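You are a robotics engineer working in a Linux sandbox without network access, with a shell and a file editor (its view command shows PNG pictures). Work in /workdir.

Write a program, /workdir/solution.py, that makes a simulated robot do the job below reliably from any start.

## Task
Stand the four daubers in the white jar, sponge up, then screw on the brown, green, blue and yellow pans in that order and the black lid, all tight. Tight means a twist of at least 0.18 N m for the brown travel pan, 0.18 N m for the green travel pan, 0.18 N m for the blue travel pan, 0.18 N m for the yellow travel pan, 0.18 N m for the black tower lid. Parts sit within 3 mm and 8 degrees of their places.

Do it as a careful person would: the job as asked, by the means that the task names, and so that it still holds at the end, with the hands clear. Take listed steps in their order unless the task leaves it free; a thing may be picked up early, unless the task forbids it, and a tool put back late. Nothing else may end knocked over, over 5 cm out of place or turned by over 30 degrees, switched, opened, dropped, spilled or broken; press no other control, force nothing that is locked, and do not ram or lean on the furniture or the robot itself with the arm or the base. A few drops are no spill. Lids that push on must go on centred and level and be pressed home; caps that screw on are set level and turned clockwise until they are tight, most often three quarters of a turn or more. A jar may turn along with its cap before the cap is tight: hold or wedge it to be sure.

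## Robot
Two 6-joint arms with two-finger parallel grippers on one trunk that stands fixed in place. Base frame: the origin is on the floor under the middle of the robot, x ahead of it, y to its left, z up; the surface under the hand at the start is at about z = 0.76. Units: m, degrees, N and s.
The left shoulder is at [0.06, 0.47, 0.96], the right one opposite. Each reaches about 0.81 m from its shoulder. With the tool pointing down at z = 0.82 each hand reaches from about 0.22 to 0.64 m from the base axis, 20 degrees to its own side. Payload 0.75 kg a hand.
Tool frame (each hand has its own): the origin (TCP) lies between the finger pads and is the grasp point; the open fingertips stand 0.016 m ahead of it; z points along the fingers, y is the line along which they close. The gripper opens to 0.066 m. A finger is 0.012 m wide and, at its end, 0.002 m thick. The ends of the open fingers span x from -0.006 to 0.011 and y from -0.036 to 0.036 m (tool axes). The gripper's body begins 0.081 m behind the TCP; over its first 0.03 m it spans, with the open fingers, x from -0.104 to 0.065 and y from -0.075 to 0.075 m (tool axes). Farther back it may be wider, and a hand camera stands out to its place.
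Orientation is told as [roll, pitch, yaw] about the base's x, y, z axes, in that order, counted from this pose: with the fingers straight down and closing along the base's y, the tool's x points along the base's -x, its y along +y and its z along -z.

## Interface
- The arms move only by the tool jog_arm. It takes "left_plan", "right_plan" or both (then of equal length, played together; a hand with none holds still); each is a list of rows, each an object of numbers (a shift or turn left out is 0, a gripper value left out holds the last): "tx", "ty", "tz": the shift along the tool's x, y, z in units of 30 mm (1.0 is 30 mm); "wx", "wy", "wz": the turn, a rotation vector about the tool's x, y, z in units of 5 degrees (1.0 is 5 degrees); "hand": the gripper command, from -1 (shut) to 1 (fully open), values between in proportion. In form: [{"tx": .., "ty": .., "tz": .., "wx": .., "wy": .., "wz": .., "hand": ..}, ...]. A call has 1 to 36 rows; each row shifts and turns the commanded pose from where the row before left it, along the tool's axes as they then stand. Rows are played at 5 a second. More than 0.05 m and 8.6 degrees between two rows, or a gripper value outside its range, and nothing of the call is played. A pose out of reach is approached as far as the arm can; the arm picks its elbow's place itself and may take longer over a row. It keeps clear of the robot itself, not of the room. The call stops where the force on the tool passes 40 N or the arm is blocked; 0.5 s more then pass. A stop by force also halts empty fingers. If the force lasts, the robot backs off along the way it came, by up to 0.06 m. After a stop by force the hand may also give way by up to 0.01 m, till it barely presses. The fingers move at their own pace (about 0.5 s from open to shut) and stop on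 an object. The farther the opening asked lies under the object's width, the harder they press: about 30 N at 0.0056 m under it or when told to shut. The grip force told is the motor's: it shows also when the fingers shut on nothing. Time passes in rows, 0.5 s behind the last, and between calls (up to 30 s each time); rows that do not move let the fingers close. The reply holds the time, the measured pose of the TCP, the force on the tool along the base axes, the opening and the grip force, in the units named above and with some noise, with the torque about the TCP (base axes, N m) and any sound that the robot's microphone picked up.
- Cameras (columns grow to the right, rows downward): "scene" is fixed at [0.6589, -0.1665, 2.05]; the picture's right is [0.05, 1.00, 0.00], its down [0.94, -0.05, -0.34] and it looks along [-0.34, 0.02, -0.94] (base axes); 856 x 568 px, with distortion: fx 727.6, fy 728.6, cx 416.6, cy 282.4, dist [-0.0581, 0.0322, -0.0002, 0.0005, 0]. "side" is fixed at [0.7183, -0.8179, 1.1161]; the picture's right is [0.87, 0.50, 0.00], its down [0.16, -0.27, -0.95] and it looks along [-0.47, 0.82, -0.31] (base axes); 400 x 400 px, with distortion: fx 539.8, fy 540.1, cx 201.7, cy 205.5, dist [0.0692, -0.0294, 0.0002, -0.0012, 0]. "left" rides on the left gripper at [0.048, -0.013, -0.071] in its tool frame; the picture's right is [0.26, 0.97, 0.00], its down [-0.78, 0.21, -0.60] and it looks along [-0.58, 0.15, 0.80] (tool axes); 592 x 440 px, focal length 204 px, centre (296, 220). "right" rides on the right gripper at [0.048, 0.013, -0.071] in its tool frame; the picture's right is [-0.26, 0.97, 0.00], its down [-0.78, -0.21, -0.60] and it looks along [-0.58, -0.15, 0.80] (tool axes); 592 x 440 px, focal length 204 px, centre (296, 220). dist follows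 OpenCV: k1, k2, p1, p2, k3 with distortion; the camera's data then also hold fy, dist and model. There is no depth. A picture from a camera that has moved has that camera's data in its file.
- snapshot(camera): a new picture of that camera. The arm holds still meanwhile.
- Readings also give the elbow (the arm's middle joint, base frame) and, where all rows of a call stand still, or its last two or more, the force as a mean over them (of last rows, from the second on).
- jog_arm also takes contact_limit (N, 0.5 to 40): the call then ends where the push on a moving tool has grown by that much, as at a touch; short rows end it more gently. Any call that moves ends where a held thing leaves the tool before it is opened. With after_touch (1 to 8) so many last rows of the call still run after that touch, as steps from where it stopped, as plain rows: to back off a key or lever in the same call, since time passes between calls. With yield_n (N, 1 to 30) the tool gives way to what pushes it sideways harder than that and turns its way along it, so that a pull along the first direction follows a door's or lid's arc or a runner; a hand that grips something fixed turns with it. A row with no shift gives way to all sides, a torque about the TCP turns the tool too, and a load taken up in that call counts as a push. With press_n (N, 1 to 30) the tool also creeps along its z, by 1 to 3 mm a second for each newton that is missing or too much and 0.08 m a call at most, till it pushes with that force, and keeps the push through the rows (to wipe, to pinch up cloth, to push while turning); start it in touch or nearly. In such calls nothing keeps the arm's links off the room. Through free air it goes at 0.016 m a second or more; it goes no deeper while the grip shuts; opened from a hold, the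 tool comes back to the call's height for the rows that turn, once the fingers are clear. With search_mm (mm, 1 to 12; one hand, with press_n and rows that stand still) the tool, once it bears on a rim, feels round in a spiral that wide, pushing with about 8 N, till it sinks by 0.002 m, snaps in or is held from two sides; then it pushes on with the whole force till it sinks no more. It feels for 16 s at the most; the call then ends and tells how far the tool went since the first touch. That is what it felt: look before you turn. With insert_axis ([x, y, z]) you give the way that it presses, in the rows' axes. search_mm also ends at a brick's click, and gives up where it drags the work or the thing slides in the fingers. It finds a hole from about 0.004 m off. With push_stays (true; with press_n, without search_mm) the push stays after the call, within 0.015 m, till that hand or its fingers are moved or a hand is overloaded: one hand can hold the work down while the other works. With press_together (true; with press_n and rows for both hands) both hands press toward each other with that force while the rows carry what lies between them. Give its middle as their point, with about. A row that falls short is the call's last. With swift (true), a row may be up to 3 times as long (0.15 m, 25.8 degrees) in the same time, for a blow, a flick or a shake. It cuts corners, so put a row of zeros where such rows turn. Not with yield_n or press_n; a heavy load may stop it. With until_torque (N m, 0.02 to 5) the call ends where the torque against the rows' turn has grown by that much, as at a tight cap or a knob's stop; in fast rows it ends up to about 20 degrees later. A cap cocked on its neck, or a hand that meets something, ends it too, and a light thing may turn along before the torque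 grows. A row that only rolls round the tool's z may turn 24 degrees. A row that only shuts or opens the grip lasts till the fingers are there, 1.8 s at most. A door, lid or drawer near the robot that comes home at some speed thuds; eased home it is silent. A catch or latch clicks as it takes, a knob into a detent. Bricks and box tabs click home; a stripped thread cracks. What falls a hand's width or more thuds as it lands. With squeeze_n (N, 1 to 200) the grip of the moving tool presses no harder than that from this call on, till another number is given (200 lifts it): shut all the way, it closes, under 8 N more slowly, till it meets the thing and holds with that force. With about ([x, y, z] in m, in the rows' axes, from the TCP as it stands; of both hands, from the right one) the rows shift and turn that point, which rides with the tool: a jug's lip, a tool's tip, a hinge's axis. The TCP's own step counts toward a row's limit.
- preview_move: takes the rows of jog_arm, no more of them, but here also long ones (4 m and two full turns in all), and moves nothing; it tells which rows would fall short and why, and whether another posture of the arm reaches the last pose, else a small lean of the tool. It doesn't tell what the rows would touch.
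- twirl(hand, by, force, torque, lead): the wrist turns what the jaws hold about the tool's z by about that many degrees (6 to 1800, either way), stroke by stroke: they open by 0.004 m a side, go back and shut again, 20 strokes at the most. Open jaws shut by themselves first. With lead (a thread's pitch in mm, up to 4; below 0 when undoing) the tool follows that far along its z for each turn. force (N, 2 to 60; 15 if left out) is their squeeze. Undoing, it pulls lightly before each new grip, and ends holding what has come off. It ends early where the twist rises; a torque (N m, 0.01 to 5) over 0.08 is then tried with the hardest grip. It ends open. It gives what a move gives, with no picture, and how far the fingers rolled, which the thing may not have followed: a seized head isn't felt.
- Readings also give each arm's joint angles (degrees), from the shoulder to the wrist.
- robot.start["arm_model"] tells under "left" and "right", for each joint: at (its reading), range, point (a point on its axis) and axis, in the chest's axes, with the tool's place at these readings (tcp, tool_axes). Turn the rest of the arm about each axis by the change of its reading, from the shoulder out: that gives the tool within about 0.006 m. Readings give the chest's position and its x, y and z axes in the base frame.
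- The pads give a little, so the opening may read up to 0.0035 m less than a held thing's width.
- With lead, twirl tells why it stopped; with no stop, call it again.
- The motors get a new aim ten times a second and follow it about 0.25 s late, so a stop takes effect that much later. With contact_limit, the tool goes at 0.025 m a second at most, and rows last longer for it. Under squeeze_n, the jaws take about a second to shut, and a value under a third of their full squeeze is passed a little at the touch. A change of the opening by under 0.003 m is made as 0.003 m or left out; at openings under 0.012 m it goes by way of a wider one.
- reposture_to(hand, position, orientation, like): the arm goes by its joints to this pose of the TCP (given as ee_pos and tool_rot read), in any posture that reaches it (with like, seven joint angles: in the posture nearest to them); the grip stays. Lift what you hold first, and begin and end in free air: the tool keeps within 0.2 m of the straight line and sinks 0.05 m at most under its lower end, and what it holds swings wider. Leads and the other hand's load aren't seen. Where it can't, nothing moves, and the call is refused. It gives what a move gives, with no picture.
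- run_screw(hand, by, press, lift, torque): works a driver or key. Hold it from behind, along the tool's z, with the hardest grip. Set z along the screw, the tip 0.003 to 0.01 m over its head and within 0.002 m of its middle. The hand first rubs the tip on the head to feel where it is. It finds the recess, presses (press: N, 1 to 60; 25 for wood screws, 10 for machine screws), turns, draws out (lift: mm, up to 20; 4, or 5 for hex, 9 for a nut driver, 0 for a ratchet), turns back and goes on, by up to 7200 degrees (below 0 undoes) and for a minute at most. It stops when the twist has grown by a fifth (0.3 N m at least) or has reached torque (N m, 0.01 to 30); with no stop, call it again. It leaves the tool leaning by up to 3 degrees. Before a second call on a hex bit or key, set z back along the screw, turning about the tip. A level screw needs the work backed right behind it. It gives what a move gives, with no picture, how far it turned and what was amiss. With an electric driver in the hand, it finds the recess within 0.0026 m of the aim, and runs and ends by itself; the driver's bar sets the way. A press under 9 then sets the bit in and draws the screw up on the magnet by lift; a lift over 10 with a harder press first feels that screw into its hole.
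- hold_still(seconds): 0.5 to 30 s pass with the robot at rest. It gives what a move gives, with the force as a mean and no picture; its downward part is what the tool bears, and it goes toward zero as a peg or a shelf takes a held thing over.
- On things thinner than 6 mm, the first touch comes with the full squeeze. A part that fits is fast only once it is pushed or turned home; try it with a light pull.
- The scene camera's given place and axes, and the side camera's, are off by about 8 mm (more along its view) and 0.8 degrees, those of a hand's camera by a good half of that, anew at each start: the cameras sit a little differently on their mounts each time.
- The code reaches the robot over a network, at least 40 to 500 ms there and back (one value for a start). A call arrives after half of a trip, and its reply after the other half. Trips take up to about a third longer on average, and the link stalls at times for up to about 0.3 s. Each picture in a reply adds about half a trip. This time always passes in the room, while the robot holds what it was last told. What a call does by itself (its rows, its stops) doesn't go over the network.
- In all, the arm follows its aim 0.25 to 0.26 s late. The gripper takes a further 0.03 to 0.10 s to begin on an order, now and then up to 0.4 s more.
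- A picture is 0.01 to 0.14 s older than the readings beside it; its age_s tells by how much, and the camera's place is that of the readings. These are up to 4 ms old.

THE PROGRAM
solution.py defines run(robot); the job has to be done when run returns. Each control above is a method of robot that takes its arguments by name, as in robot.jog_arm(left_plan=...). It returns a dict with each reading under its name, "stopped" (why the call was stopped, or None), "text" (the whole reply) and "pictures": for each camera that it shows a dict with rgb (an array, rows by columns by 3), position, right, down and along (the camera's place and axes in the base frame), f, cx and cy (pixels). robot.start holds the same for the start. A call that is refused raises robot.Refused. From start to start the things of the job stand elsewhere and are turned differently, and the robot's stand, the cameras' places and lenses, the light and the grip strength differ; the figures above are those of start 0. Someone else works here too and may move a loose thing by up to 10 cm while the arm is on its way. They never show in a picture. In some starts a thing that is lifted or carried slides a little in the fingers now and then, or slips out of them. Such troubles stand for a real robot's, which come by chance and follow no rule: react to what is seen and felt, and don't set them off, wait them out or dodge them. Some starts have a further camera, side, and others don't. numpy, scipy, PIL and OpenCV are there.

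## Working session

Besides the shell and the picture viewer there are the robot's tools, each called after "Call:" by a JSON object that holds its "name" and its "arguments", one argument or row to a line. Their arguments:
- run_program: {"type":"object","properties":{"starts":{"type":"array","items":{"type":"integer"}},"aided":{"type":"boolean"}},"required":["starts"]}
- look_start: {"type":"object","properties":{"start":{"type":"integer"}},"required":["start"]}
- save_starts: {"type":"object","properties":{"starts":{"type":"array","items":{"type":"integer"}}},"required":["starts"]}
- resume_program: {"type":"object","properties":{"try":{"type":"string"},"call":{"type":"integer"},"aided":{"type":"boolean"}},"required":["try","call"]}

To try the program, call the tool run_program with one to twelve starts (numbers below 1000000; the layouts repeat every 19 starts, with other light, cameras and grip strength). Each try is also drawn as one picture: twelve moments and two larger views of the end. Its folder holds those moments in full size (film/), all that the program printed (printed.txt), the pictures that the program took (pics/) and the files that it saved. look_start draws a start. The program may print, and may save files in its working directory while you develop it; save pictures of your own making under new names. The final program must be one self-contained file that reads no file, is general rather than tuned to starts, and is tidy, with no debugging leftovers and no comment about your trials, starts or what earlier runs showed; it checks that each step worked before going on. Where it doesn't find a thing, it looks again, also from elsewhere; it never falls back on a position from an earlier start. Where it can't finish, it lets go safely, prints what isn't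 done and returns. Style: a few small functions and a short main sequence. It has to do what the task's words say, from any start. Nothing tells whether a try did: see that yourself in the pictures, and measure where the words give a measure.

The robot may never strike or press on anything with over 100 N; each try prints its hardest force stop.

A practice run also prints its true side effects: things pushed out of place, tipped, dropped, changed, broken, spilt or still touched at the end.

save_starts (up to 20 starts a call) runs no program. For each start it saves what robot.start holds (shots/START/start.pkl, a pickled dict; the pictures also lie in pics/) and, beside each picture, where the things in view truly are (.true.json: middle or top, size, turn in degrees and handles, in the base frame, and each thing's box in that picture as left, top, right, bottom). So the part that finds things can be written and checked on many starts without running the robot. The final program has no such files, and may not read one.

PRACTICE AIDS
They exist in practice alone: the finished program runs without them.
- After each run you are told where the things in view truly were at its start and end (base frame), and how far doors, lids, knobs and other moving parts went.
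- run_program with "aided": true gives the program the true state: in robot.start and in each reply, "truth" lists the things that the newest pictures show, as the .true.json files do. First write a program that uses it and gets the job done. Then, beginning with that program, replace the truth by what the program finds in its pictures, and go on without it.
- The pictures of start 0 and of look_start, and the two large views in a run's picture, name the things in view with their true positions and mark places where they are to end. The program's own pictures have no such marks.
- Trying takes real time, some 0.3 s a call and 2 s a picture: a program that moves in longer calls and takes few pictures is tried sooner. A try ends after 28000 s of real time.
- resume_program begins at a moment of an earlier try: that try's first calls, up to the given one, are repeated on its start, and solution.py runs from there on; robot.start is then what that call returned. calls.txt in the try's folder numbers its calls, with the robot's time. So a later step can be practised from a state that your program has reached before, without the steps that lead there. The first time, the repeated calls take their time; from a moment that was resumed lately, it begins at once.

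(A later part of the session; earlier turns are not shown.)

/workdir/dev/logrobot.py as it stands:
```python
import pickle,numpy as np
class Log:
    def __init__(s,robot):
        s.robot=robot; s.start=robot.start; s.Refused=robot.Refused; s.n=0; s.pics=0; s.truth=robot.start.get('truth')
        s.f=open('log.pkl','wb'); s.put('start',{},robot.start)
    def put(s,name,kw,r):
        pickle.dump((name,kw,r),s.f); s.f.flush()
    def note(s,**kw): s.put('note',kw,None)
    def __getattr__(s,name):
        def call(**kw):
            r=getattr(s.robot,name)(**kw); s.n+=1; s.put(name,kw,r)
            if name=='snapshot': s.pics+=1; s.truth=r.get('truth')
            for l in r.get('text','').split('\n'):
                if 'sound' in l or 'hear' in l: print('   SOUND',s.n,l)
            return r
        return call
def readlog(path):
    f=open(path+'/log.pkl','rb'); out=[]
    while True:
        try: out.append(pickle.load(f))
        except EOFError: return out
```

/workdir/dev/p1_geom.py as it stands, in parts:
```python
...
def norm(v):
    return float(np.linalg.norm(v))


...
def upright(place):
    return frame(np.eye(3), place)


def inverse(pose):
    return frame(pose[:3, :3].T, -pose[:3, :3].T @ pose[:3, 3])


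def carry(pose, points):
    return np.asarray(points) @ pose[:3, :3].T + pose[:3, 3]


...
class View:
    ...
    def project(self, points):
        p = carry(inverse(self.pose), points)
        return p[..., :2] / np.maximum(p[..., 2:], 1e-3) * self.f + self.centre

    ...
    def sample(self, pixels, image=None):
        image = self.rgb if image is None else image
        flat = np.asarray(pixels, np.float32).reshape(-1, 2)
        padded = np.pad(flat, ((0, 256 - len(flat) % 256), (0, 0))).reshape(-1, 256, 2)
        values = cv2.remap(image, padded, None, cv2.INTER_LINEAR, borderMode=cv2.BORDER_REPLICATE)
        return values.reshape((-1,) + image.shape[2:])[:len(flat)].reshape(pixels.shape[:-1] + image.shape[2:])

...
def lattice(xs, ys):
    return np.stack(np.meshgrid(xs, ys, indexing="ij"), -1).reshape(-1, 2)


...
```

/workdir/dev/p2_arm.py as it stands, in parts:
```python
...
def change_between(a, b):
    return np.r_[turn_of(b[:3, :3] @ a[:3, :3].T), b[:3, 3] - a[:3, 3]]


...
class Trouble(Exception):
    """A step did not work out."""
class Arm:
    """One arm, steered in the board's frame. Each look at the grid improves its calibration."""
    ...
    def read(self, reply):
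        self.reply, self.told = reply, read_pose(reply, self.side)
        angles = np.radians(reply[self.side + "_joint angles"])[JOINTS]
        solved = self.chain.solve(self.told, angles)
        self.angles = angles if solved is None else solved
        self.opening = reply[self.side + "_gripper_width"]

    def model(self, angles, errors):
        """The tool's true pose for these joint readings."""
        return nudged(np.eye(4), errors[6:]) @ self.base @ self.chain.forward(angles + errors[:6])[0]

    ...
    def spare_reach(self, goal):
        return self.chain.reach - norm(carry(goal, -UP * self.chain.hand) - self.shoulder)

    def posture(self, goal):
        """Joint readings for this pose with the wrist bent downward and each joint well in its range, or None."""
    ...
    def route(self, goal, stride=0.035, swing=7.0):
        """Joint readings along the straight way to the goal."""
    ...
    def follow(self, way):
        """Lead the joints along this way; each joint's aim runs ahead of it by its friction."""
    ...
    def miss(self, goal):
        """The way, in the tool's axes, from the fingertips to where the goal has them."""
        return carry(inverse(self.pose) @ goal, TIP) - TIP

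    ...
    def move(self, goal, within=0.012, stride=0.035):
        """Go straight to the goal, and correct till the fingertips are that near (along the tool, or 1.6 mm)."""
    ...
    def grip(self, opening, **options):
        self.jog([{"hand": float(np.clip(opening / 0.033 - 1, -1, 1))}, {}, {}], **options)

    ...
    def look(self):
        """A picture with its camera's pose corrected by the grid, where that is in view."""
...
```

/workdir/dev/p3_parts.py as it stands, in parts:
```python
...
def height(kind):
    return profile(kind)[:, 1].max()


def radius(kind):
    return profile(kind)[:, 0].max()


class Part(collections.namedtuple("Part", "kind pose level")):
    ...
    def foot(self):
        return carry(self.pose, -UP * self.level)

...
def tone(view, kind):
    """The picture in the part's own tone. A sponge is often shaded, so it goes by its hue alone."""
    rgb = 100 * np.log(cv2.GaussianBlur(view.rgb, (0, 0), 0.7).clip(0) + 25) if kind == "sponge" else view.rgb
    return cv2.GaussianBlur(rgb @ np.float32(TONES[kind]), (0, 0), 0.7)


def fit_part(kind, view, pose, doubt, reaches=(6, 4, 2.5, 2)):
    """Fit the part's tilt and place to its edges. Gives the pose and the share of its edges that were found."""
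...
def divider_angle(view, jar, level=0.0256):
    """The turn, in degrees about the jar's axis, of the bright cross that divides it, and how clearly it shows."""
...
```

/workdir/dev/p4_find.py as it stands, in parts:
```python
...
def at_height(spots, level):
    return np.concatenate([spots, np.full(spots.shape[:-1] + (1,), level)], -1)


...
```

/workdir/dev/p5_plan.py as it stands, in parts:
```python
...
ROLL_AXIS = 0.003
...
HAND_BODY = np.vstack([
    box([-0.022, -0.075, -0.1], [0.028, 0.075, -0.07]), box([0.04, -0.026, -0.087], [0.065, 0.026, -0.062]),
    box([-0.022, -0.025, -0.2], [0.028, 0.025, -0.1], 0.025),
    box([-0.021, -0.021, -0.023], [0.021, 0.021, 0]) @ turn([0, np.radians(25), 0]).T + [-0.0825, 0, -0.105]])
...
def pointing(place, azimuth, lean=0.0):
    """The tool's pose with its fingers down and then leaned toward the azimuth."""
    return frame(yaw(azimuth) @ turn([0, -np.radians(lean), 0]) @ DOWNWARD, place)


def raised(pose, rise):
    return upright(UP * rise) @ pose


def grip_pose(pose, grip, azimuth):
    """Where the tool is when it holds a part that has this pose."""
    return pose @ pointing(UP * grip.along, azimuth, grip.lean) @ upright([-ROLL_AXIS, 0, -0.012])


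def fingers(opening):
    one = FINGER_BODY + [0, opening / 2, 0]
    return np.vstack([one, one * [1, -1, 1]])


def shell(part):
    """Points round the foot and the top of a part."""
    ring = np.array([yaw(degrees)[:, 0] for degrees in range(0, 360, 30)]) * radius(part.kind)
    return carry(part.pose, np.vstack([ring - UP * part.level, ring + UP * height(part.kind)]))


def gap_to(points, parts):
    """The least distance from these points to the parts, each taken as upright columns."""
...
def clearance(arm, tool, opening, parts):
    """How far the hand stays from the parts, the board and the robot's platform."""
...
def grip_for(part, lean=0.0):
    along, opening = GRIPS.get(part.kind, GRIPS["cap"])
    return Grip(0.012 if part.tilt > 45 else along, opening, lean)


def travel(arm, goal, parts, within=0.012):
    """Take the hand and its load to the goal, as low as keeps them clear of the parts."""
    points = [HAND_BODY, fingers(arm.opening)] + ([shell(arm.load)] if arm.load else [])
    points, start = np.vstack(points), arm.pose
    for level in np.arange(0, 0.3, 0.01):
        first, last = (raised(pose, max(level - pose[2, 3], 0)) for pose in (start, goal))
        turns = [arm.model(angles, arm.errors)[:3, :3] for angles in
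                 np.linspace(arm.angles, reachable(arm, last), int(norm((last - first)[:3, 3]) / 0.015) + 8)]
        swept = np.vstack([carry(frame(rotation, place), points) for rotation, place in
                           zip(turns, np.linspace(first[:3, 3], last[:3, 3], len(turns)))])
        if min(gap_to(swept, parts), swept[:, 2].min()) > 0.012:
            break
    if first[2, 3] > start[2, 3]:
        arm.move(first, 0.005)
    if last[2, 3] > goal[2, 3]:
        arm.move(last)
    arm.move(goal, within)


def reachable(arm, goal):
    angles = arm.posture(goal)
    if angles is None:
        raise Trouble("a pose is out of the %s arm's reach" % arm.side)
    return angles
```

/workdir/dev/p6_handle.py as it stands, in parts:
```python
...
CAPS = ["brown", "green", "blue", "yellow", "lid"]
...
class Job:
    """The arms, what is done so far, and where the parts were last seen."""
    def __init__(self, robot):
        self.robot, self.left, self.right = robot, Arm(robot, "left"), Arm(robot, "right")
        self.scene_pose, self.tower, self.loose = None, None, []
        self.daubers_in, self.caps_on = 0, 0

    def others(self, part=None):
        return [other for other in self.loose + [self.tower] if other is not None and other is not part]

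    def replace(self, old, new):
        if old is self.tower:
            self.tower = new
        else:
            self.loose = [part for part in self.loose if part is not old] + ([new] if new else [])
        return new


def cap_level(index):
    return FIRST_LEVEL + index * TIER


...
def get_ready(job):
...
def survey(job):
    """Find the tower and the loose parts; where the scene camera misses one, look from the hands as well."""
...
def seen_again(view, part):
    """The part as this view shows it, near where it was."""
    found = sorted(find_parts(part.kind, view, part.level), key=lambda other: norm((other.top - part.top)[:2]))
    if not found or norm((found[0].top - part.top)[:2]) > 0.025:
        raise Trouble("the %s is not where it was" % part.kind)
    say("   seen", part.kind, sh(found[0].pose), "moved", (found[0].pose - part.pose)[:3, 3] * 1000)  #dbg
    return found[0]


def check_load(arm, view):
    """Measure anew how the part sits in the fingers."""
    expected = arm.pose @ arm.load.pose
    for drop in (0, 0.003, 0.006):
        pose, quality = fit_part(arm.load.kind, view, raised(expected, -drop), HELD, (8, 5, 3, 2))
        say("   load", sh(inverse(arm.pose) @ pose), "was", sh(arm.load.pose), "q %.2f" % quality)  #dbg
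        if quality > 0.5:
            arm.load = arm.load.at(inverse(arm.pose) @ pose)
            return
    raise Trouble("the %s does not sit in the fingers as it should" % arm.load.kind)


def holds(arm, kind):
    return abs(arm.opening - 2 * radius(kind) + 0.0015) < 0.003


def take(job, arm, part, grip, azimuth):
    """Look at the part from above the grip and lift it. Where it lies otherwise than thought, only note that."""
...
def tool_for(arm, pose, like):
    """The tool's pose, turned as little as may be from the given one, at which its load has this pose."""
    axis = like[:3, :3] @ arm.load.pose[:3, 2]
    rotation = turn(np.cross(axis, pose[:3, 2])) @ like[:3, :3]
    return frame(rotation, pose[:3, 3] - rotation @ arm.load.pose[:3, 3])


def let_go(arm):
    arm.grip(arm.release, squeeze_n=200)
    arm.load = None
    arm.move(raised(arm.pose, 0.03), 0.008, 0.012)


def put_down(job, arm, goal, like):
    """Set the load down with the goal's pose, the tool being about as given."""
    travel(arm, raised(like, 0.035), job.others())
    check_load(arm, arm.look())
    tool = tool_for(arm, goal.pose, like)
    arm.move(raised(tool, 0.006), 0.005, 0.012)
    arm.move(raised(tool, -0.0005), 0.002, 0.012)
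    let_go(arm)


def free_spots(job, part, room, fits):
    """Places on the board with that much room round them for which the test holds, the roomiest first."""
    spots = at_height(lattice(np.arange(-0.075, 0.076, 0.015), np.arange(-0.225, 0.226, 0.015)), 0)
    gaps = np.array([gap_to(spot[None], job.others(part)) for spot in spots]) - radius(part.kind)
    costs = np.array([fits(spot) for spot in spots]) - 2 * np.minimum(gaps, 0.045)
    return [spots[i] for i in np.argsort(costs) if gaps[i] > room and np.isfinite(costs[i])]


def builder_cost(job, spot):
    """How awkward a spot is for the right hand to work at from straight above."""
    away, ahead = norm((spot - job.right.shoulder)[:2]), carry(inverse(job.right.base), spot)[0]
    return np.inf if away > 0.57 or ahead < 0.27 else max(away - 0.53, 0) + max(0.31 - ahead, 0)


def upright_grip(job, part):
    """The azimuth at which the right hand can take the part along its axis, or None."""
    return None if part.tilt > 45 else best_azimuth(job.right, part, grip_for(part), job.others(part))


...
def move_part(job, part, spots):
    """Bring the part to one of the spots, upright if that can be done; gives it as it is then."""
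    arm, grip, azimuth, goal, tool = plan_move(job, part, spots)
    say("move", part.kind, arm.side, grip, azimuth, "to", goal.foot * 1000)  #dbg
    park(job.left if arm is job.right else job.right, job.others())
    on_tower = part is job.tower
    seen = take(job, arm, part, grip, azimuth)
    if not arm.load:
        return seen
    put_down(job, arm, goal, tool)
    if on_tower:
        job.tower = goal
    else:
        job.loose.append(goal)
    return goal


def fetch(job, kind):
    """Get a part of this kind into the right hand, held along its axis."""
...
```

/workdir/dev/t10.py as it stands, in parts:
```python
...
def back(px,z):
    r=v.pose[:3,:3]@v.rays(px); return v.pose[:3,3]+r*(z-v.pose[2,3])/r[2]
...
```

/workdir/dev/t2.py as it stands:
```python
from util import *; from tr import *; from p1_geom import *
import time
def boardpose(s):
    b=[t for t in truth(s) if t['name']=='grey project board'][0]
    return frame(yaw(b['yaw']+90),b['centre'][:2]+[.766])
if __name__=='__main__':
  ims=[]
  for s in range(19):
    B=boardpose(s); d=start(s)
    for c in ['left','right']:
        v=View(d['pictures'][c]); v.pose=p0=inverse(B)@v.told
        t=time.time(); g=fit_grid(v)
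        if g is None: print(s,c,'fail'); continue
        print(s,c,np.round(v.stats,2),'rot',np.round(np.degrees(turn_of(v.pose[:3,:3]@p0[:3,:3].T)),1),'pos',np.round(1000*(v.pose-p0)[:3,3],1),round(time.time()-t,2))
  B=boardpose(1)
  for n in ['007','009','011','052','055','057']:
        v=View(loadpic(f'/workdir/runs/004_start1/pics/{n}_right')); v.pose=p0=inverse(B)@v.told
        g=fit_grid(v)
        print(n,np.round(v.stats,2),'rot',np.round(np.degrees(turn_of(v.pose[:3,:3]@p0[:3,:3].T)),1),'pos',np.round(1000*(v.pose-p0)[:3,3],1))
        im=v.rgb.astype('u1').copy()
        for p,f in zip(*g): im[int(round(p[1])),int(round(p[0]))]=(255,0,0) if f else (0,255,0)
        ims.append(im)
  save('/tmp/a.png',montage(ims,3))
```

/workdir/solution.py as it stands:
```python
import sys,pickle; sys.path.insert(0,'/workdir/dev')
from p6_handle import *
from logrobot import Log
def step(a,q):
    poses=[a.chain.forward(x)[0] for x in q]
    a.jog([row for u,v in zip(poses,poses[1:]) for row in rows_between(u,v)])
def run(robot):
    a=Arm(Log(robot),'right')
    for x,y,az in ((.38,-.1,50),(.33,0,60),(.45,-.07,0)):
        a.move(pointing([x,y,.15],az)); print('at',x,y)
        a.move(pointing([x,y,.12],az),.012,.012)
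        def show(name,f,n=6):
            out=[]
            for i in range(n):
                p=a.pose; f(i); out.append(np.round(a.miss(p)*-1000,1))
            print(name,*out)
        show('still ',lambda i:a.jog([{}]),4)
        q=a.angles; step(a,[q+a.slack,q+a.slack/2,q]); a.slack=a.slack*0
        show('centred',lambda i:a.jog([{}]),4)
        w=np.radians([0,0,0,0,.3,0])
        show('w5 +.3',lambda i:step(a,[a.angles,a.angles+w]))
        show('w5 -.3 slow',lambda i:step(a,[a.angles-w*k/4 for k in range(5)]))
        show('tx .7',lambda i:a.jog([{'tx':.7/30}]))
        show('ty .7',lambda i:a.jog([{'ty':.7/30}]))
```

```bash
cd /workdir/dev; python - <<'E'
s=open('p5_plan.py').read()
a=s.index('def travel('); b=s.index('def reachable(')
s=s[:a]+'''def travel(arm, goal, parts, within=0.012):
    """Take the hand and its load to the goal, passing over all the parts."""
    start, end = arm.pose, arm.posture(goal)
    if end is None:
        raise Trouble("a pose is out of the %s arm's reach" % arm.side)
    if norm((goal - start)[:2, 3]) > 0.012 or norm(change_between(start, goal)[:3]) > 0.1:
        points = np.vstack([HAND_BODY, fingers(arm.opening)] + ([shell(arm.load)] if arm.load else []))
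        hang = max(-(points @ arm.model(angles, arm.errors)[2, :3]).min() for angles in np.linspace(arm.angles, end, 9))
        level = hang + max([0.0] + [part.top[2] for part in parts]) + 0.012
        if start[2, 3] < level - 0.003:
            arm.move(raised(start, level - start[2, 3]), 0.005)
        if goal[2, 3] < level - 0.003:
            arm.move(raised(goal, level - goal[2, 3]))
    arm.move(goal, within)


def lower(arm, goal):
    """Go down to the goal, or till the load bears on something."""
    stalls = 0
    while stalls < 2 and arm.pose[2, 3] > goal[2, 3] + 0.0015:
        before = arm.pose[2, 3]
        step = min(before - goal[2, 3], 0.008)
        arm.follow(arm.route(raised(goal, before - goal[2, 3] - step), 0.012))
        stalls = stalls + 1 if before - arm.pose[2, 3] < 0.3 * step else 0


def heading(arm, place):
    way = place - arm.shoulder
    return np.degrees(np.arctan2(way[1], way[0]))
'''
open('p5_plan.py','w').write(s)

s=open('p6_handle.py').read()
s=s.replace("self.daubers_in, self.caps_on = 0, 0","self.daubers_in, self.caps_on, self.caps_tight = 0, 0, 0")
s=s.replace('''    if not found or norm((found[0].top - part.top)[:2]) > 0.025:''','''    if not found or norm((found[0].top - part.top)[:2]) > (0.025 if part.kind == "dauber" else 0.12):''')
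a=s.index('def check_load('); b=s.index('def holds(')
s=s[:a]+'''def sits_well(arm, view):
    """Whether the load is still where it was gripped; if so, its place in the fingers is measured anew."""
    load, expected = arm.load, arm.pose @ arm.load.pose
    pose, quality = fit_part("sponge" if load.kind == "dauber" else load.kind, view, expected, HELD, (8, 5, 3, 2))
    say("   load", sh(inverse(arm.pose) @ pose), "was", sh(load.pose), "q %.2f" % quality)  #dbg
    if quality < 0.5 or norm((pose - expected)[:3, 3]) > 0.002:
        return False
    arm.load = load.at(inverse(arm.pose) @ pose)
    return True


def look_with_load(arm):
    view = arm.look()
    if not sits_well(arm, view):
        raise Trouble("the %s has slipped in the fingers" % arm.load.kind)
    return view


'''+s[b:]
a=s.index('def put_down('); b=s.index('def free_spots(')
s=s[:a]+'''def put_down(job, arm, goal, like):
    """Set the load down with the goal's pose, the tool being about as given."""
    travel(arm, raised(like, 0.03), job.others(), 0.004)
    sits_well(arm, arm.look())
    lower(arm, raised(tool_for(arm, goal.pose, like), -0.001))
    let_go(arm)
    if job.tower is None:
        job.tower = goal
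    else:
        job.loose.append(goal)


'''+s[b:]
s=s.replace('''    on_tower = part is job.tower
''','').replace('''    put_down(job, arm, goal, tool)
    if on_tower:
        job.tower = goal
    else:
        job.loose.append(goal)
''','''    put_down(job, arm, goal, tool)
''')
open('p6_handle.py','w').write(s)
E
cat > p7_job.py <<'E'
from p6_handle import *

# ---------------------------------------------------------------- a place to build the tower

HOLD_HEIGHT, HOLD_LEVEL = 0.012, 0.092


def holder_azimuth(job, spot):
    return heading(job.left, spot) - 30


def holder_pose(job, place, back):
    """The left hand reaching from the side for the jar's axis at this place, or so far back from there."""
    return pointing(place, holder_azimuth(job, place), 85) @ upright([-ROLL_AXIS, 0, -0.007 - back])


def site_cost(job, spot):
    """How awkward a spot is for the right hand to build at while the left one holds."""
    cost = builder_cost(job, spot)
    if not np.isfinite(cost) or (np.abs(spot[:2]) > BOARD_HALF - 0.032).any():
        return np.inf
    spare = job.left.spare_reach(holder_pose(job, at_height(spot[:2], HOLD_LEVEL), 0))
    return cost + max(0.09 - spare, 0) if spare > 0.06 else np.inf


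def well_placed(job):
    tower = job.tower
    return site_cost(job, tower.foot) < 0.025 and gap_to(tower.foot[None], job.loose) > radius("jar") + 0.006


def place_tower(job):
    here = job.tower.foot
    spots = free_spots(job, job.tower, 0.012, lambda spot: 3 * site_cost(job, spot) + 0.1 * norm(spot - here))
    move_part(job, job.tower, [spot for spot in spots if site_cost(job, spot) < 0.018])


def view_tower(job, azimuth, ahead):
    """Find the tower anew from above, the hand being so far ahead of it that its load hides nothing."""
    arm = job.right
    for _ in range(3):
        before = job.tower
        travel(arm, pointing(before.top + yaw(azimuth)[:, 0] * ahead + UP * 0.062, azimuth), job.others())
        view = look_with_load(arm) if arm.load else arm.look()
        job.tower = seen_again(view, before)
        if norm(job.tower.foot - before.foot) < 0.012:
            return view
        if not well_placed(job):
            break
    raise Trouble("the jar has been moved")


# ---------------------------------------------------------------- the daubers

JAR_FLOOR, DIVIDER_TOP, SLOT_RADIUS = 0.0048, 0.0256, 0.0134


def empty_slots(job):
    """The directions from the jar's middle to its empty compartments."""
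    view = view_tower(job, heading(job.right, job.tower.foot), 0.026)
    angle, clear = divider_angle(view, job.tower.pose)
    if clear < 0.1:
        raise Trouble("the jar's compartments cannot be made out")
    ways = [yaw(angle + 45 + 90 * i)[:, 0] for i in range(4)]
    patch = at_height(lattice(*[np.linspace(-0.003, 0.003, 5)] * 2), JAR_FLOOR + height("dauber"))
    rim = np.array([yaw(degrees)[:, 0] for degrees in range(0, 360, 10)]) * 0.0232 + UP * height("jar")

    def hue(points):
        return np.median(view.sample(view.project(carry(job.tower.pose, points)), tone(view, "sponge")))

    say("   slots", angle, "%.2f" % clear, np.array([hue(patch + SLOT_RADIUS * way) - hue(rim) for way in ways]))  #dbg
    empty = [way for way in ways if hue(patch + SLOT_RADIUS * way) < hue(rim) + 7]
    job.daubers_in = 4 - len(empty)
    return empty


def stand_dauber(job):
    arm = job.right
    fetch(job, "dauber")
    like = pointing(job.tower.foot, heading(arm, job.tower.foot))
    empty = empty_slots(job)
    if not empty:
        raise Trouble("the jar is full")
    way = min(empty, key=lambda way: way @ like[:3, 0])

    def tool(out, level):
        return tool_for(arm, upright(job.tower.foot + out * way + UP * level), like)

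    for _ in range(4):
        arm.move(tool(SLOT_RADIUS - 0.002, 0.041), 0.0015, 0.012)
        look_with_load(arm)
        arm.move(tool(SLOT_RADIUS - 0.0015, 0.034), 0.0015, 0.012)
        arm.move(tool(SLOT_RADIUS, DIVIDER_TOP + 0.003), 0.0008, 0.012)
        lower(arm, tool(SLOT_RADIUS, DIVIDER_TOP - 0.005))
        say("   in", (carry(arm.pose, arm.load.foot) - job.tower.foot - SLOT_RADIUS * way) * 1000)  #dbg
        look_with_load(arm)
        if carry(arm.pose, arm.load.foot)[2] < DIVIDER_TOP - 0.0018:
            break
        arm.move(raised(arm.pose, 0.025), 0.004, 0.012)
        view_tower(job, heading(arm, job.tower.foot), 0.026)
    else:
        raise Trouble("a dauber does not go into the jar")
    arm.release = 0.021
    let_go(arm)
    if len(empty_slots(job)) >= len(empty):
        raise Trouble("a dauber is not in the jar")


# ---------------------------------------------------------------- the pans and the lid

PRESS, RUN_DOWN, TIGHT = 8, 270, 0.45


def twist(arm, degrees, **options):
    """Turn the load clockwise about its own axis; gives the torque that this takes at the end."""
    count = int(np.ceil(abs(degrees) / 7))
    stopped = arm.jog([{"wz": degrees / count / 5}] * count + [{}, {}],
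                      about=[*arm.load.pose[:2, 3].tolist(), 0], **options)
    if stopped:
        raise Trouble(stopped)
    return arm.reply["right_moment"][2]


def above_seat(job):
    """How far the held cap is above its place on the tower."""
    return carry(job.right.pose, job.right.load.foot)[2] - cap_level(job.caps_on)


def set_cap(job):
    """Set the next cap level on the tower's neck and run it down its thread."""
    arm = job.right
    fetch(job, CAPS[job.caps_on])
    for _ in range(4):
        azimuth = heading(arm, job.tower.foot) + 155
        view_tower(job, azimuth, 0.045)
        seat = upright(job.tower.foot + UP * cap_level(job.caps_on))
        like = pointing(seat[:3, 3], azimuth)
        arm.move(raised(tool_for(arm, seat, like), 0.017), 0.002, 0.02)
        look_with_load(arm)
        arm.move(raised(tool_for(arm, seat, like), 0.009), 0.0009, 0.012)
        arm.jog([{}] * 8, press_n=PRESS, push_stays=True)
        say("   pressed", (arm.pose @ arm.load.pose - seat)[:3, 3] * 1000, sh(arm.pose @ arm.load.pose), arm.reply["stopped"])  #dbg
        if -0.002 < above_seat(job) < 0.0036:
            break
        arm.move(raised(arm.pose, 0.02), 0.004, 0.012)
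    else:
        raise Trouble("the %s does not go onto the neck" % arm.load.kind)
    twist(arm, RUN_DOWN, press_n=PRESS, push_stays=True)
    look_with_load(arm)
    say("   run down", (arm.pose @ arm.load.pose - seat)[:3, 3] * 1000, sh(arm.pose @ arm.load.pose))  #dbg
    arm.load, job.tower = arm.load._replace(level=cap_level(job.caps_on)), None
    job.caps_on += 1


def turn_against_holder(job, spot):
    """With the jar in the left hand's grip, turn the top cap for one stroke; tells whether it became tight."""
    arm, holder = job.right, job.left
    holder.grip(0, squeeze_n=200)
    if not holds(holder, "jar"):
        raise Trouble("the left hand missed the jar")
    turned, torque = 0, 0.0
    while torque < TIGHT and turned < 52:
        step = 7 if torque < 0.17 else 3
        turned, torque = turned + step, twist(arm, step)
        say("   twist", turned, torque, holder.reply["left_moment"][2], arm.reply["left_moment"][2], arm.opening)  #dbg
    holder.grip(0.066)
    return torque >= TIGHT and holds(arm, arm.load.kind)


def tighten(job):
    """Lift the tower by its top cap, have the left hand hold the jar, turn the cap tight and set the tower back."""
    arm, holder = job.right, job.left
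    spot = at_height(carry(arm.pose, arm.load.foot)[:2], 0)
    standing = arm.load.at(upright(spot + UP * arm.load.level))
    like = grip_pose(standing.pose, grip_for(standing), holder_azimuth(job, spot) + 40)
    travel(holder, holder_pose(job, spot + UP * HOLD_LEVEL, 0.13), job.others())
    holder.look()
    arm.move(raised(arm.pose, 0.02), 0.008, 0.012)
    tight = False
    try:
        for _ in range(8):
            arm.move(raised(tool_for(arm, standing.pose, like), HOLD_LEVEL - HOLD_HEIGHT), 0.003)
            look_with_load(arm)
            place = carry(arm.pose @ arm.load.pose, UP * (HOLD_HEIGHT - arm.load.level))
            if norm(holder.pose[:3, 3] - place) > 0.05:
                holder.move(holder_pose(job, place, 0.05), 0.003)
                holder.look()
            holder.move(holder_pose(job, place, 0), 0.002, 0.012)
            tight = turn_against_holder(job, spot)
            if tight:
                break
    finally:
        if holder.opening < 0.06:
            holder.grip(0.066)
        holder.move(holder.pose @ upright([0, 0, -0.12]))
    put_down(job, arm, standing, grip_pose(standing.pose, grip_for(standing), holder_azimuth(job, spot)))
    if not tight:
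        raise Trouble("the %s does not get tight" % standing.kind)
    view = view_tower(job, heading(arm, spot), 0.026)
    pose, quality = fit_part(job.tower.kind, view, job.tower.pose, FREE)
    say("   tower", sh(pose), "level", job.tower.level * 1000, "q %.2f" % quality)  #dbg
    if abs(pose[2, 3] - job.tower.level) > 0.0025 or job.tower.at(pose).tilt > 4:
        raise Trouble("the %s does not sit flush" % standing.kind)
    job.caps_tight = job.caps_on


def retake_cap(job):
    """Take the tower by a top cap that is on but not yet tight."""
    azimuth = upright_grip(job, job.tower)
    if azimuth is None:
        raise Trouble("the tower cannot be gripped")
    take(job, job.right, job.tower, grip_for(job.tower), azimuth)
    if not job.right.load:
        raise Trouble("the tower has been moved")


# ---------------------------------------------------------------- the job

def recover(job):
    """Put down what a hand still holds, and let go."""
    for arm in (job.left, job.right):
        load = arm.load
        try:
            if load and holds(arm, load.kind):
                here = carry(arm.pose, load.foot)
                spots = free_spots(job, load, 0.015, lambda spot: norm(spot - here))
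                for spot in spots:
                    goal = load.at(upright(spot + UP * load.level))
                    like = tool_for(arm, goal.pose, arm.pose)
                    if arm.posture(like) is not None and clearance(arm, like, arm.release, job.others()) > 0.003:
                        put_down(job, arm, goal, like)
                        break
        except Trouble as trouble:
            print("While putting down:", trouble)
        if arm.load or arm.opening < 0.06:
            try:
                let_go(arm)
            except Trouble as trouble:
                print("While letting go:", trouble)


def next_step(job):
    if not well_placed(job):
        place_tower(job)
    elif job.daubers_in < 4:
        stand_dauber(job)
    else:
        (set_cap if job.caps_on == job.caps_tight else retake_cap)(job)
        tighten(job)


def run(robot):
    from logrobot import Log; robot = Log(robot)  #dbg
    job, troubles = Job(robot), 0
    for _ in range(60):
        try:
            if job.scene_pose is None:
                get_ready(job)
            survey(job)
            if job.caps_tight == len(CAPS):
                print("The daubers are in the jar, and the pans and the lid are on and tight.")
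                say("DONE troubles", troubles, "calls", robot.n)  #dbg
                return
            say("== step", job.daubers_in, job.caps_on, job.caps_tight, "call", robot.n, "pic", robot.pics)  #dbg
            next_step(job)
        except Trouble as trouble:
            print("Trouble:", trouble)
            say("   at call", robot.n, "pic", robot.pics)  #dbg
            recover(job)
            troubles += 1
            if troubles > 15:
                break
            if troubles > 4: break  #dbg
    print("Not done: %d daubers are not in the jar; not on and tight: %s."
          % (4 - job.daubers_in, ", ".join(CAPS[job.caps_tight:])))
E
cat > build.py <<'E'
"""build.py [final]: concatenate the parts into ../solution.py"""
import sys,glob,re
final=len(sys.argv)>1
out=[]
for f in sorted(glob.glob('/workdir/dev/p[1-9]_*.py')):
    t=open(f).read()
    t=re.sub(r'^from p\d_\w+ import \*\n','',t,flags=re.M)
    t=re.sub(r'^import (copy|itertools|collections).*\n','',t,flags=re.M)
    if final: t=''.join(l for l in t.splitlines(True) if not l.rstrip().endswith('#dbg'))
    out.append(t.strip('\n'))
head=open('/workdir/dev/head.txt').read()
if not final: head+="import sys; sys.path.insert(0,'/workdir/dev')\n"
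open('/workdir/solution.py','w').write(head+'\n\n\n'.join(out)+'\n')
E
cat > head.txt <<'E'
"""Stand four daubers in a jar, then screw four pans and a lid onto it, all tight.

The right hand builds. The left hand holds the jar while a cap is tightened, and hands over what lies out of the
right one's reach. The grid on the board tells where each camera truly is.
"""
import collections
import copy
import itertools

E
python build.py; python -c "
import sys; sys.path.insert(0,'/workdir'); import solution"; wc ../solution.py
cat > t33.py <<'E'
from p7_job import *; import pickle,glob,json
from t2 import boardpose
E
grep -n "def boardpose" -A8 t2.py; cat t28.py | head -30
```

```text
 1505  8568 68997 ../solution.py
3:def boardpose(s):
4-    b=[t for t in truth(s) if t['name']=='grey project board'][0]
5-    return frame(yaw(b['yaw']+90),b['centre'][:2]+[.766])
6-if __name__=='__main__':
7-  ims=[]
8-  for s in range(19):
9-    B=boardpose(s); d=start(s)
10-    for c in ['left','right']:
11-        v=View(d['pictures'][c]); v.pose=p0=inverse(B)@v.told
from t25 import *
import time
T={};F={};E={}
for s in (0,3,5,12,14,15):
    L=readlog(f'/workdir/runs/005_start{s}'); B=t2.boardpose(s); last=L[0][2]; tr=truth(s)
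    for n,kw,r in L:
        if n=='jog_arm': last=r
        if n!='snapshot' or kw['camera']=='scene': continue
        side=kw['camera']; v=View(r['pictures'][side]); v.pose=inverse(B)@v.told
        a=Arm.__new__(Arm); a.side=side; a.mount=MOUNTS[side]; a.opening=last[side+'_gripper_width']; a.mask_fingers(v)
        if not fit_board(v): print('no board'); continue
        for k in ('jar','dauber','lid','brown','blue'):
            true=[(carry(inverse(B),t['centre']),t) for t in tr if kindof(t['name'])==k]
            t0=time.time()
            for sc,p,s1,q in find_parts(k,v):
                c=carry(p,UP*height(k)/2); d,t=min([(norm(c[:2]-x[:2]),t) for x,t in true],key=lambda a:a[0]); ok=d<.025; dist=norm(c-v.pose[:3,3])
                if dist>.25: continue
                (T if ok else F).setdefault(k,[]).append((round(float(sc),2),round(float(s1),2),round(q,2),s,tuple((c[:2]*1e3).round().astype(int).tolist())))
                tilt=np.degrees(np.arccos(p[2,2].clip(-1,1)))
                if ok and (abs(tilt-t['tilt'])>3 or d>.003 or t['tilt']>45): print('  ',s,k,'dist %.2f err %.1f'%(dist,d*1e3),'tilt %.0f'%tilt,t['tilt'],p[:3,2],round(float(s1),2),round(q,2))
for k in T:
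    print(k,'true',len(T[k]),np.percentile([t[0] for t in T[k]],[0,10,50,100]),'q',np.percentile([t[2] for t in T[k]],[0,10,50,100])); print('   false',len(F.get(k,[])),sorted(F.get(k,[]))[::-1][:5])
print(time.time()-t0)
```

Call:
{"name": "run_program", "arguments": {
  "starts": [1],
  "aided": true
}}

```text
start 1: the program ran to its end; ended at 318 s after 170 calls; force stops 0; side effects: none; picture: runs/025_start1/film.png
truly, at the start (base frame, m): white dauber jar middle [0.393, -0.112, 0.783], turned 97.0 degrees; dauber middle [0.454, -0.057, 0.78], turned 176.0 degrees; dauber middle [0.425, -0.22, 0.78], turned 116.0 degrees; dauber middle [0.329, 0.005, 0.78], turned -98.0 degrees; dauber middle [0.524, -0.056, 0.774], turned -7.0 degrees; brown travel pan middle [0.302, -0.242, 0.775], turned -2.0 degrees; green travel pan middle [0.355, 0.13, 0.775], turned -60.0 degrees; blue travel pan middle [0.485, -0.145, 0.775], turned 173.0 degrees; yellow travel pan middle [0.469, 0.013, 0.775], turned 14.0 degrees; black tower lid middle [0.421, -0.302, 0.773], turned 116.0 degrees; grey project board middle [0.386, -0.09, 0.763], turned -91.0 degrees
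truly, at the end (base frame, m): white dauber jar middle [0.397, -0.108, 0.783], turned 78.0 degrees; dauber middle [0.388, -0.097, 0.784], turned 150.0 degrees; dauber middle [0.425, -0.22, 0.78], turned 116.0 degrees; dauber middle [0.322, 0.033, 0.773], turned -135.0 degrees; dauber middle [0.524, -0.056, 0.774], turned -7.0 degrees; brown travel pan middle [0.397, -0.108, 0.805], turned -137.0 degrees; green travel pan middle [0.31, 0.021, 0.781], turned -72.0 degrees; blue travel pan middle [0.485, -0.145, 0.775], turned 173.0 degrees; yellow travel pan middle [0.469, 0.013, 0.775], turned 14.0 degrees; black tower lid middle [0.421, -0.302, 0.773], turned 116.0 degrees; grey project board middle [0.386, -0.09, 0.763], turned -91.0 degrees; fine red paintbrush middle [0.624, -0.041, 0.768], turned -33.0 degrees; glass craft mat middle [0.74, -0.033, 0.762], turned -90.0 degrees

   look 21 [-1.1 -1.5 -0.8]
   look 22 [ 0.1  0.2 -0.1]
   load [ 1.6  0.1 21.9] tilt [ 0.7 -0.1] was [ 1.7  0.1 22.2] tilt [ 0.3 -0.2] q 0.93
   look 23 [0.4 0.2 0.2]
   move 2.0 [-2.2 -0.9 -0. ] [ 0.7 -0.7 -0.8] 0.6
   twist 7 0.21 0.14 -0.09 0.0528
   twist 10 0.24 0.14 -0.13 0.0528
   twist 13 0.3 0.14 -0.19 0.0528
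   twist 16 0.33 0.14 -0.26 0.0528
   twist 19 0.41 0.14 -0.31 0.0528
   twist 22 0.38 0.14 -0.31 0.0528
   twist 25 0.39 0.14 -0.28 0.0528
   twist 28 0.94 0.14 -0.78 0.0528
   look 24 [-0.2 -0.6  0.2]
   load [ 1.6 -0.1 22.2] tilt [0.5 0. ] was [ 1.6  0.1 21.9] tilt [ 0.7 -0.1] q 0.94
   look 25 [ 0.2 -0.3 -0.1]
   seen brown [ 12.  -18.5  28.8] tilt [-0. -0.] moved [ 0.3  0.7 -0. ]
   tower [ 12.9 -17.8  28. ] tilt [-2.8 -2.6] level 28.8 q 1.00
survey bro[ 12 -18] gre[-33 220] blu[100 -54] yel[ 82 104] lid[  38 -211] {}
== step 4 1 1 call 124 pic 26
move green left Grip(along=0.0095, opening=0.066, lean=0) 315 to [-75.  90.   0.]
   look 27 [0. 1. 1.]
   seen green [ 32.9 217.6  -0.1] tilt [0.1 0. ] moved [65.8 -2.5 -0.1]
move green left Grip(along=0.0095, opening=0.066, lean=0) 315 to [-60.  75.   0.]
   look 28 [-0.9 -0.7 -0.4]
   seen green [ 32.9 217.5  -0. ] tilt [ 0.1 -0. ] moved [ 0.  -0.1  0.1]
   move 1.2 [ 0.5  0.4 -0.2] 0.1
   move 1.0 [ 0.1  0.1 -0.1] 0.3
   grip 0.0526 30.2
   look 29 [-0.2  0.5 -0.7]
   load [ 2.6  0.1 21.2] tilt [-0.1  0.5] was [ 2.7 -0.  20.6] tilt [0. 0.] q 1.00
   look 30 [-0.   0.1  0.3]
   seen green [-75.7 111.6   0. ] tilt [-0.  -0.1] moved [-15.7  36.6   0. ]
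   look 31 [-0.2 -0.2  0.2]
Trouble: the green is not where it was
   at call 150 pic 31
survey bro[ 12 -18] gre[-79 110] blu[100 -54] yel[ 82 104] lid[  38 -211] {}
== step 4 1 1 call 153 pic 32
   look 33 [ 0.1  0.3 -0.4]
Trouble: the green is not where it was
   at call 155 pic 33
survey bro[ 12 -18] gre[-79 110] blu[100 -54] yel[ 82 104] lid[  38 -211] {}
== step 4 1 1 call 158 pic 34
   look 35 [ 0.  -0.1  0.4]
Trouble: the green is not where it was
   at call 160 pic 35
survey bro[ 12 -18] gre[-79 110] blu[100 -54] yel[ 82 104] lid[  38 -211] {}
== step 4 1 1 call 163 pic 36
   look 37 [ 0.1 -0.1 -0.4]
Trouble: the green is not where it was
   at call 165 pic 37
survey bro[ 12 -18] gre[-79 110] blu[100 -54] yel[ 82 104] lid[  38 -211] {}
== step 4 1 1 call 168 pic 38
   look 39 [-0.  -0.1  0.2]
Trouble: the green is not where it was
   at call 170 pic 39
Not done: 0 daubers are not in the jar; not on and tight: green, blue, yellow, lid.
```

```bash
cd /workdir/runs; head -52 025_start1/printed.txt | cut -c1-180; cd ../dev; python show.py 025_start1 10:.05:.08 13:.05:.08 14:.05:.08 22 23 29
```

```text
calibrated left 3 3 [-0.5 -5.1  1.9] [-0.   0.1 -0.  -2.8  0.3 -0.7  0.  -0.1  0.3] [-5.  -7.1 -0.8]
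calibrated right 3 3 [-4.2 -2.3  7.5] [ 0.3 -0.2 -0.  -3.7  0.4 -1.2 -0.  -0.1  0.9] [-2.3  6.5 -1.4]
survey jar[  7 -22] dau[68 34] dau[-58  94] dau[138  36] dau[  41 -129] bro[ -82 -153] gre[-33 220] blu[100 -54] yel[ 82 104] lid[  38 -211] {}
== step 0 0 0 call 19 pic 8
   look 9 [-3.4  0.6 -1.9]
   seen dauber [68.2 33.6 -0. ] tilt [-0.  0.] moved [ 0.1 -0.1 -0. ]
   move 1.2 [ 1.3 -0.8  5.9] [-1.8 -0.2 -3.8] [3.2 2.  4.9] [-0.4 -0.3 -4.6] [ 1.   0.7 -1.2] 0.3
   move 1.0 [-1.2 -0.5 -2.4] [-1.4 -0.7 -1.5] [1.5 1.  0.4] [-0.6  1.5  0.8] [ 1.7 -0.1  2.8] [-1.2 -1.1 -0.4] 0.5
   grip 0.0137 14.4
   look 10 [-0.1  0.1 -0.2]
   load [ 1.2  0.  26.7] tilt [ 0.1 -0.2] was [ 1.9  0.1 26.7] tilt [ 0.3 -0.2] q 0.94
   seen jar [  7.  -22.2  -0. ] tilt [ 0.2 -0.1] moved [ 0.2  0.  -0. ]
   slots 7.0 0.48 [8.7 6.4 9.5 9.7]
   move 1.5 [ 0.6 -0.1  0.8] 0.2
   look 11 [ 0.1 -0.2  0. ]
   load [ 1.1 -0.  26.7] tilt [ 0.3 -0.2] was [ 1.2  0.  26.7] tilt [ 0.1 -0.2] q 0.94
   move 1.5 [ 0.4 -0.1  2. ] [ 0.8 -0.1  1.1] 0.2
   move 0.8 [-0.4  0.7 -1.1] 0.3
   in [ 1.1  1.6 23.4]
   look 12 [-0.1 -0.   0.1]
   load [ 1.1 -0.2 26.6] tilt [ 0.1 -0.3] was [ 1.1 -0.  26.7] tilt [ 0.3 -0.2] q 0.88
   look 13 [-0.  -0.2  0.1]
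   seen jar [  4.2 -19.   -0. ] tilt [0.2 0. ] moved [-2.8  3.3  0. ]
   slots 12.0 0.44 [ 8.1 20.1  9.8  9.3]
survey jar[  4 -19] bro[ -82 -153] gre[-33 220] blu[100 -54] yel[ 82 104] lid[  38 -211] {}
== step 4 0 0 call 59 pic 14
   look 15 [0.2 0.1 0.1]
   seen brown [ -81.9 -153.2    0.1] tilt [0. 0.] moved [ 0.2 -0.1  0.1]
   move 1.2 [ 0.5 -0.6 -0.2] 0.3
   move 1.0 [-0.   0.   0.5] 0.3
   grip 0.0528 29.9
   look 16 [ 0.2 -0.2 -0.3]
   load [ 1.9  0.4 22.1] tilt [-0.4 -0.5] was [ 2.  -0.  21.5] tilt [0.1 0. ] q 0.87
   seen jar [  4.4 -18.9   0.1] tilt [ 0.2 -0.1] moved [0.4 0.  0.1]
   move 2.0 [ 1.4  0.9 -0.1] 0.5
   look 17 [ 0.2 -0.4  0.1]
   load [ 1.7  0.3 22.3] tilt [ 0.2 -0.7] was [ 1.9  0.4 22.1] tilt [-0.4 -0.5] q 0.87
   move 0.9 [-0.8  0.   0.6] 0.3
   pressed [2.2 1.7 4.1] [  6.6 -17.2  33. ] tilt [-0.1 -0.2] None
   look 18 [-0.3  0.6 -0.2]
   load [ 1.7  0.4 22.3] tilt [-0.  -0.6] was [ 1.7  0.3 22.3] tilt [ 0.2 -0.7] q 0.86
   seen jar [  5.3 -18.1   0. ] tilt [ 0.2 -0.1] moved [ 0.9  0.7 -0.1]
   move 2.0 [1.7 1.5 0.9] [-1.6 -0.6  0.4] 1.1
   look 19 [-0.1 -0.2  0.3]
   load [ 1.7  0.3 22.4] tilt [ 0.3 -0.6] was [ 1.7  0.4 22.3] tilt [-0.  -0.6] q 0.97
   move 0.9 [1.1 0.8 1.1] [ 0.6 -0.3  0.1] 0.3
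   pressed [1.4 0.7 1. ] [  6.7 -17.4  29.8] tilt [-0.5 -0.2] None
   look 20 [-0.2  0.3  0.3]
   load [ 1.7  0.1 22.2] tilt [ 0.3 -0.2] was [ 1.7  0.3 22.4] tilt [ 0.3 -0.6] q 0.98
   run down [ 5.8 -1.5 -0.1] [ 11.1 -19.6  28.7] tilt [-1.2 -1. ]
   look 21 [-1.1 -1.5 -0.8]
   look 22 [ 0.1  0.2 -0.1]Traceback (most recent call last):
  File "/workdir/dev/show.py", line 24, in <module>
    im=crop(v,carry(v.tool,[0,0,float(z[1]) if len(z)>1 else .03]),float(z[0])) if z else cv2.resize(np.clip(v.rgb*1.2,0,255).astype('u1'),(480,480))
                    ^^^^^^
AttributeError: 'View' object has no attribute 'tool'
```

View /tmp/a.png

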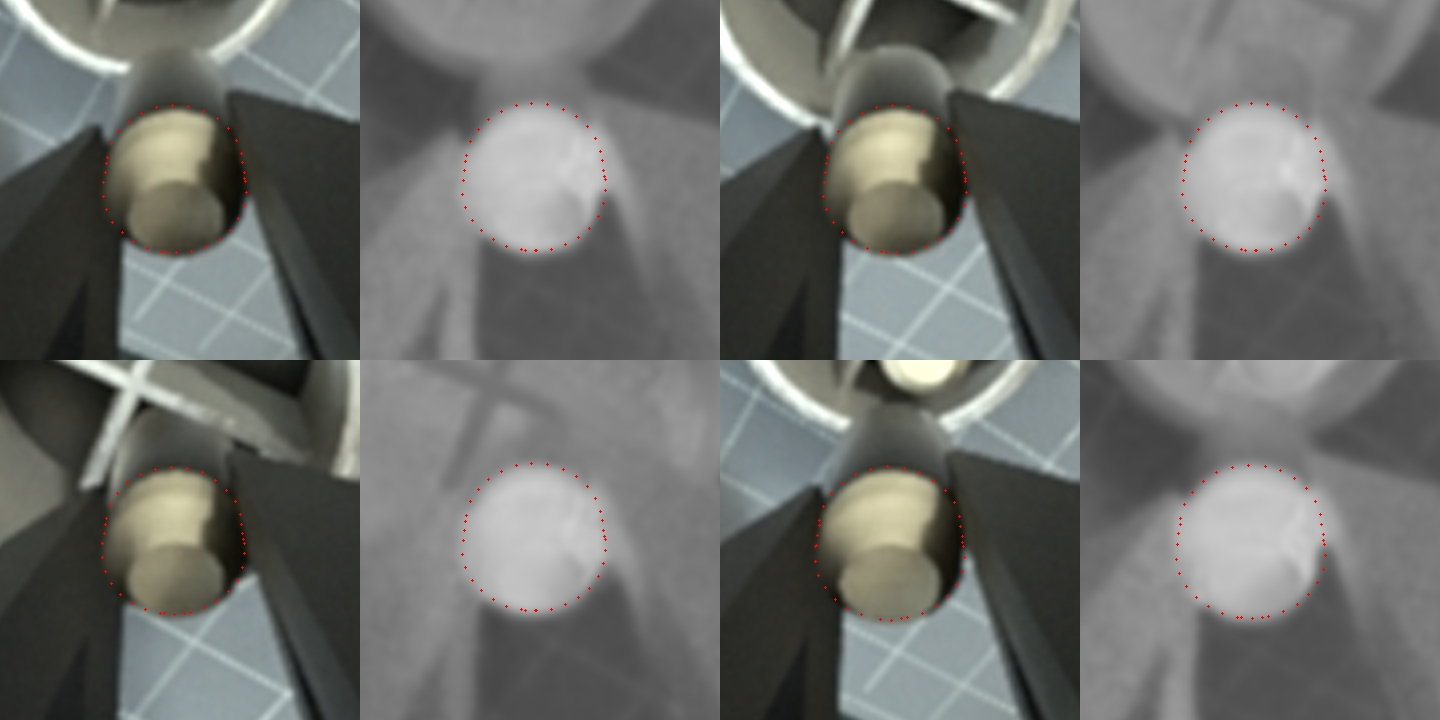

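```bash
cd /workdir; cat > solution.py <<'E'
import sys,pickle; sys.path.insert(0,'/workdir/dev')
from p6_handle import *
import p2_arm
from logrobot import Log
def run(robot):
    a=Arm(Log(robot),'right')
    for x,y,az in ((.454,-.057,45),(.36,-.12,50)):
        a.move(pointing([x,y,.15],az)); print('at',x,y)
        for n in (3,6,10,16):
            p2_arm.eased=lambda rows,n=n:(1-np.cos(np.pi*(np.arange(n)+1)/n))/2
            out=[]
            for dz in (-8,-8,-4,-4,-8,4,4,-4,3,-3,10,18):
                g=pointing([x,y,a.pose[2,3]+dz/1000],az); a.follow(a.route(g)); out.append(a.miss(g)*1000)
            out=np.array(out); print(n,'z',out[:,2],'rms lat %.2f z %.2f'%(np.sqrt((out[:,:2]**2).sum(1).mean()),np.sqrt((out[:,2]**2).mean())))
E
```

```text
(no output)
```

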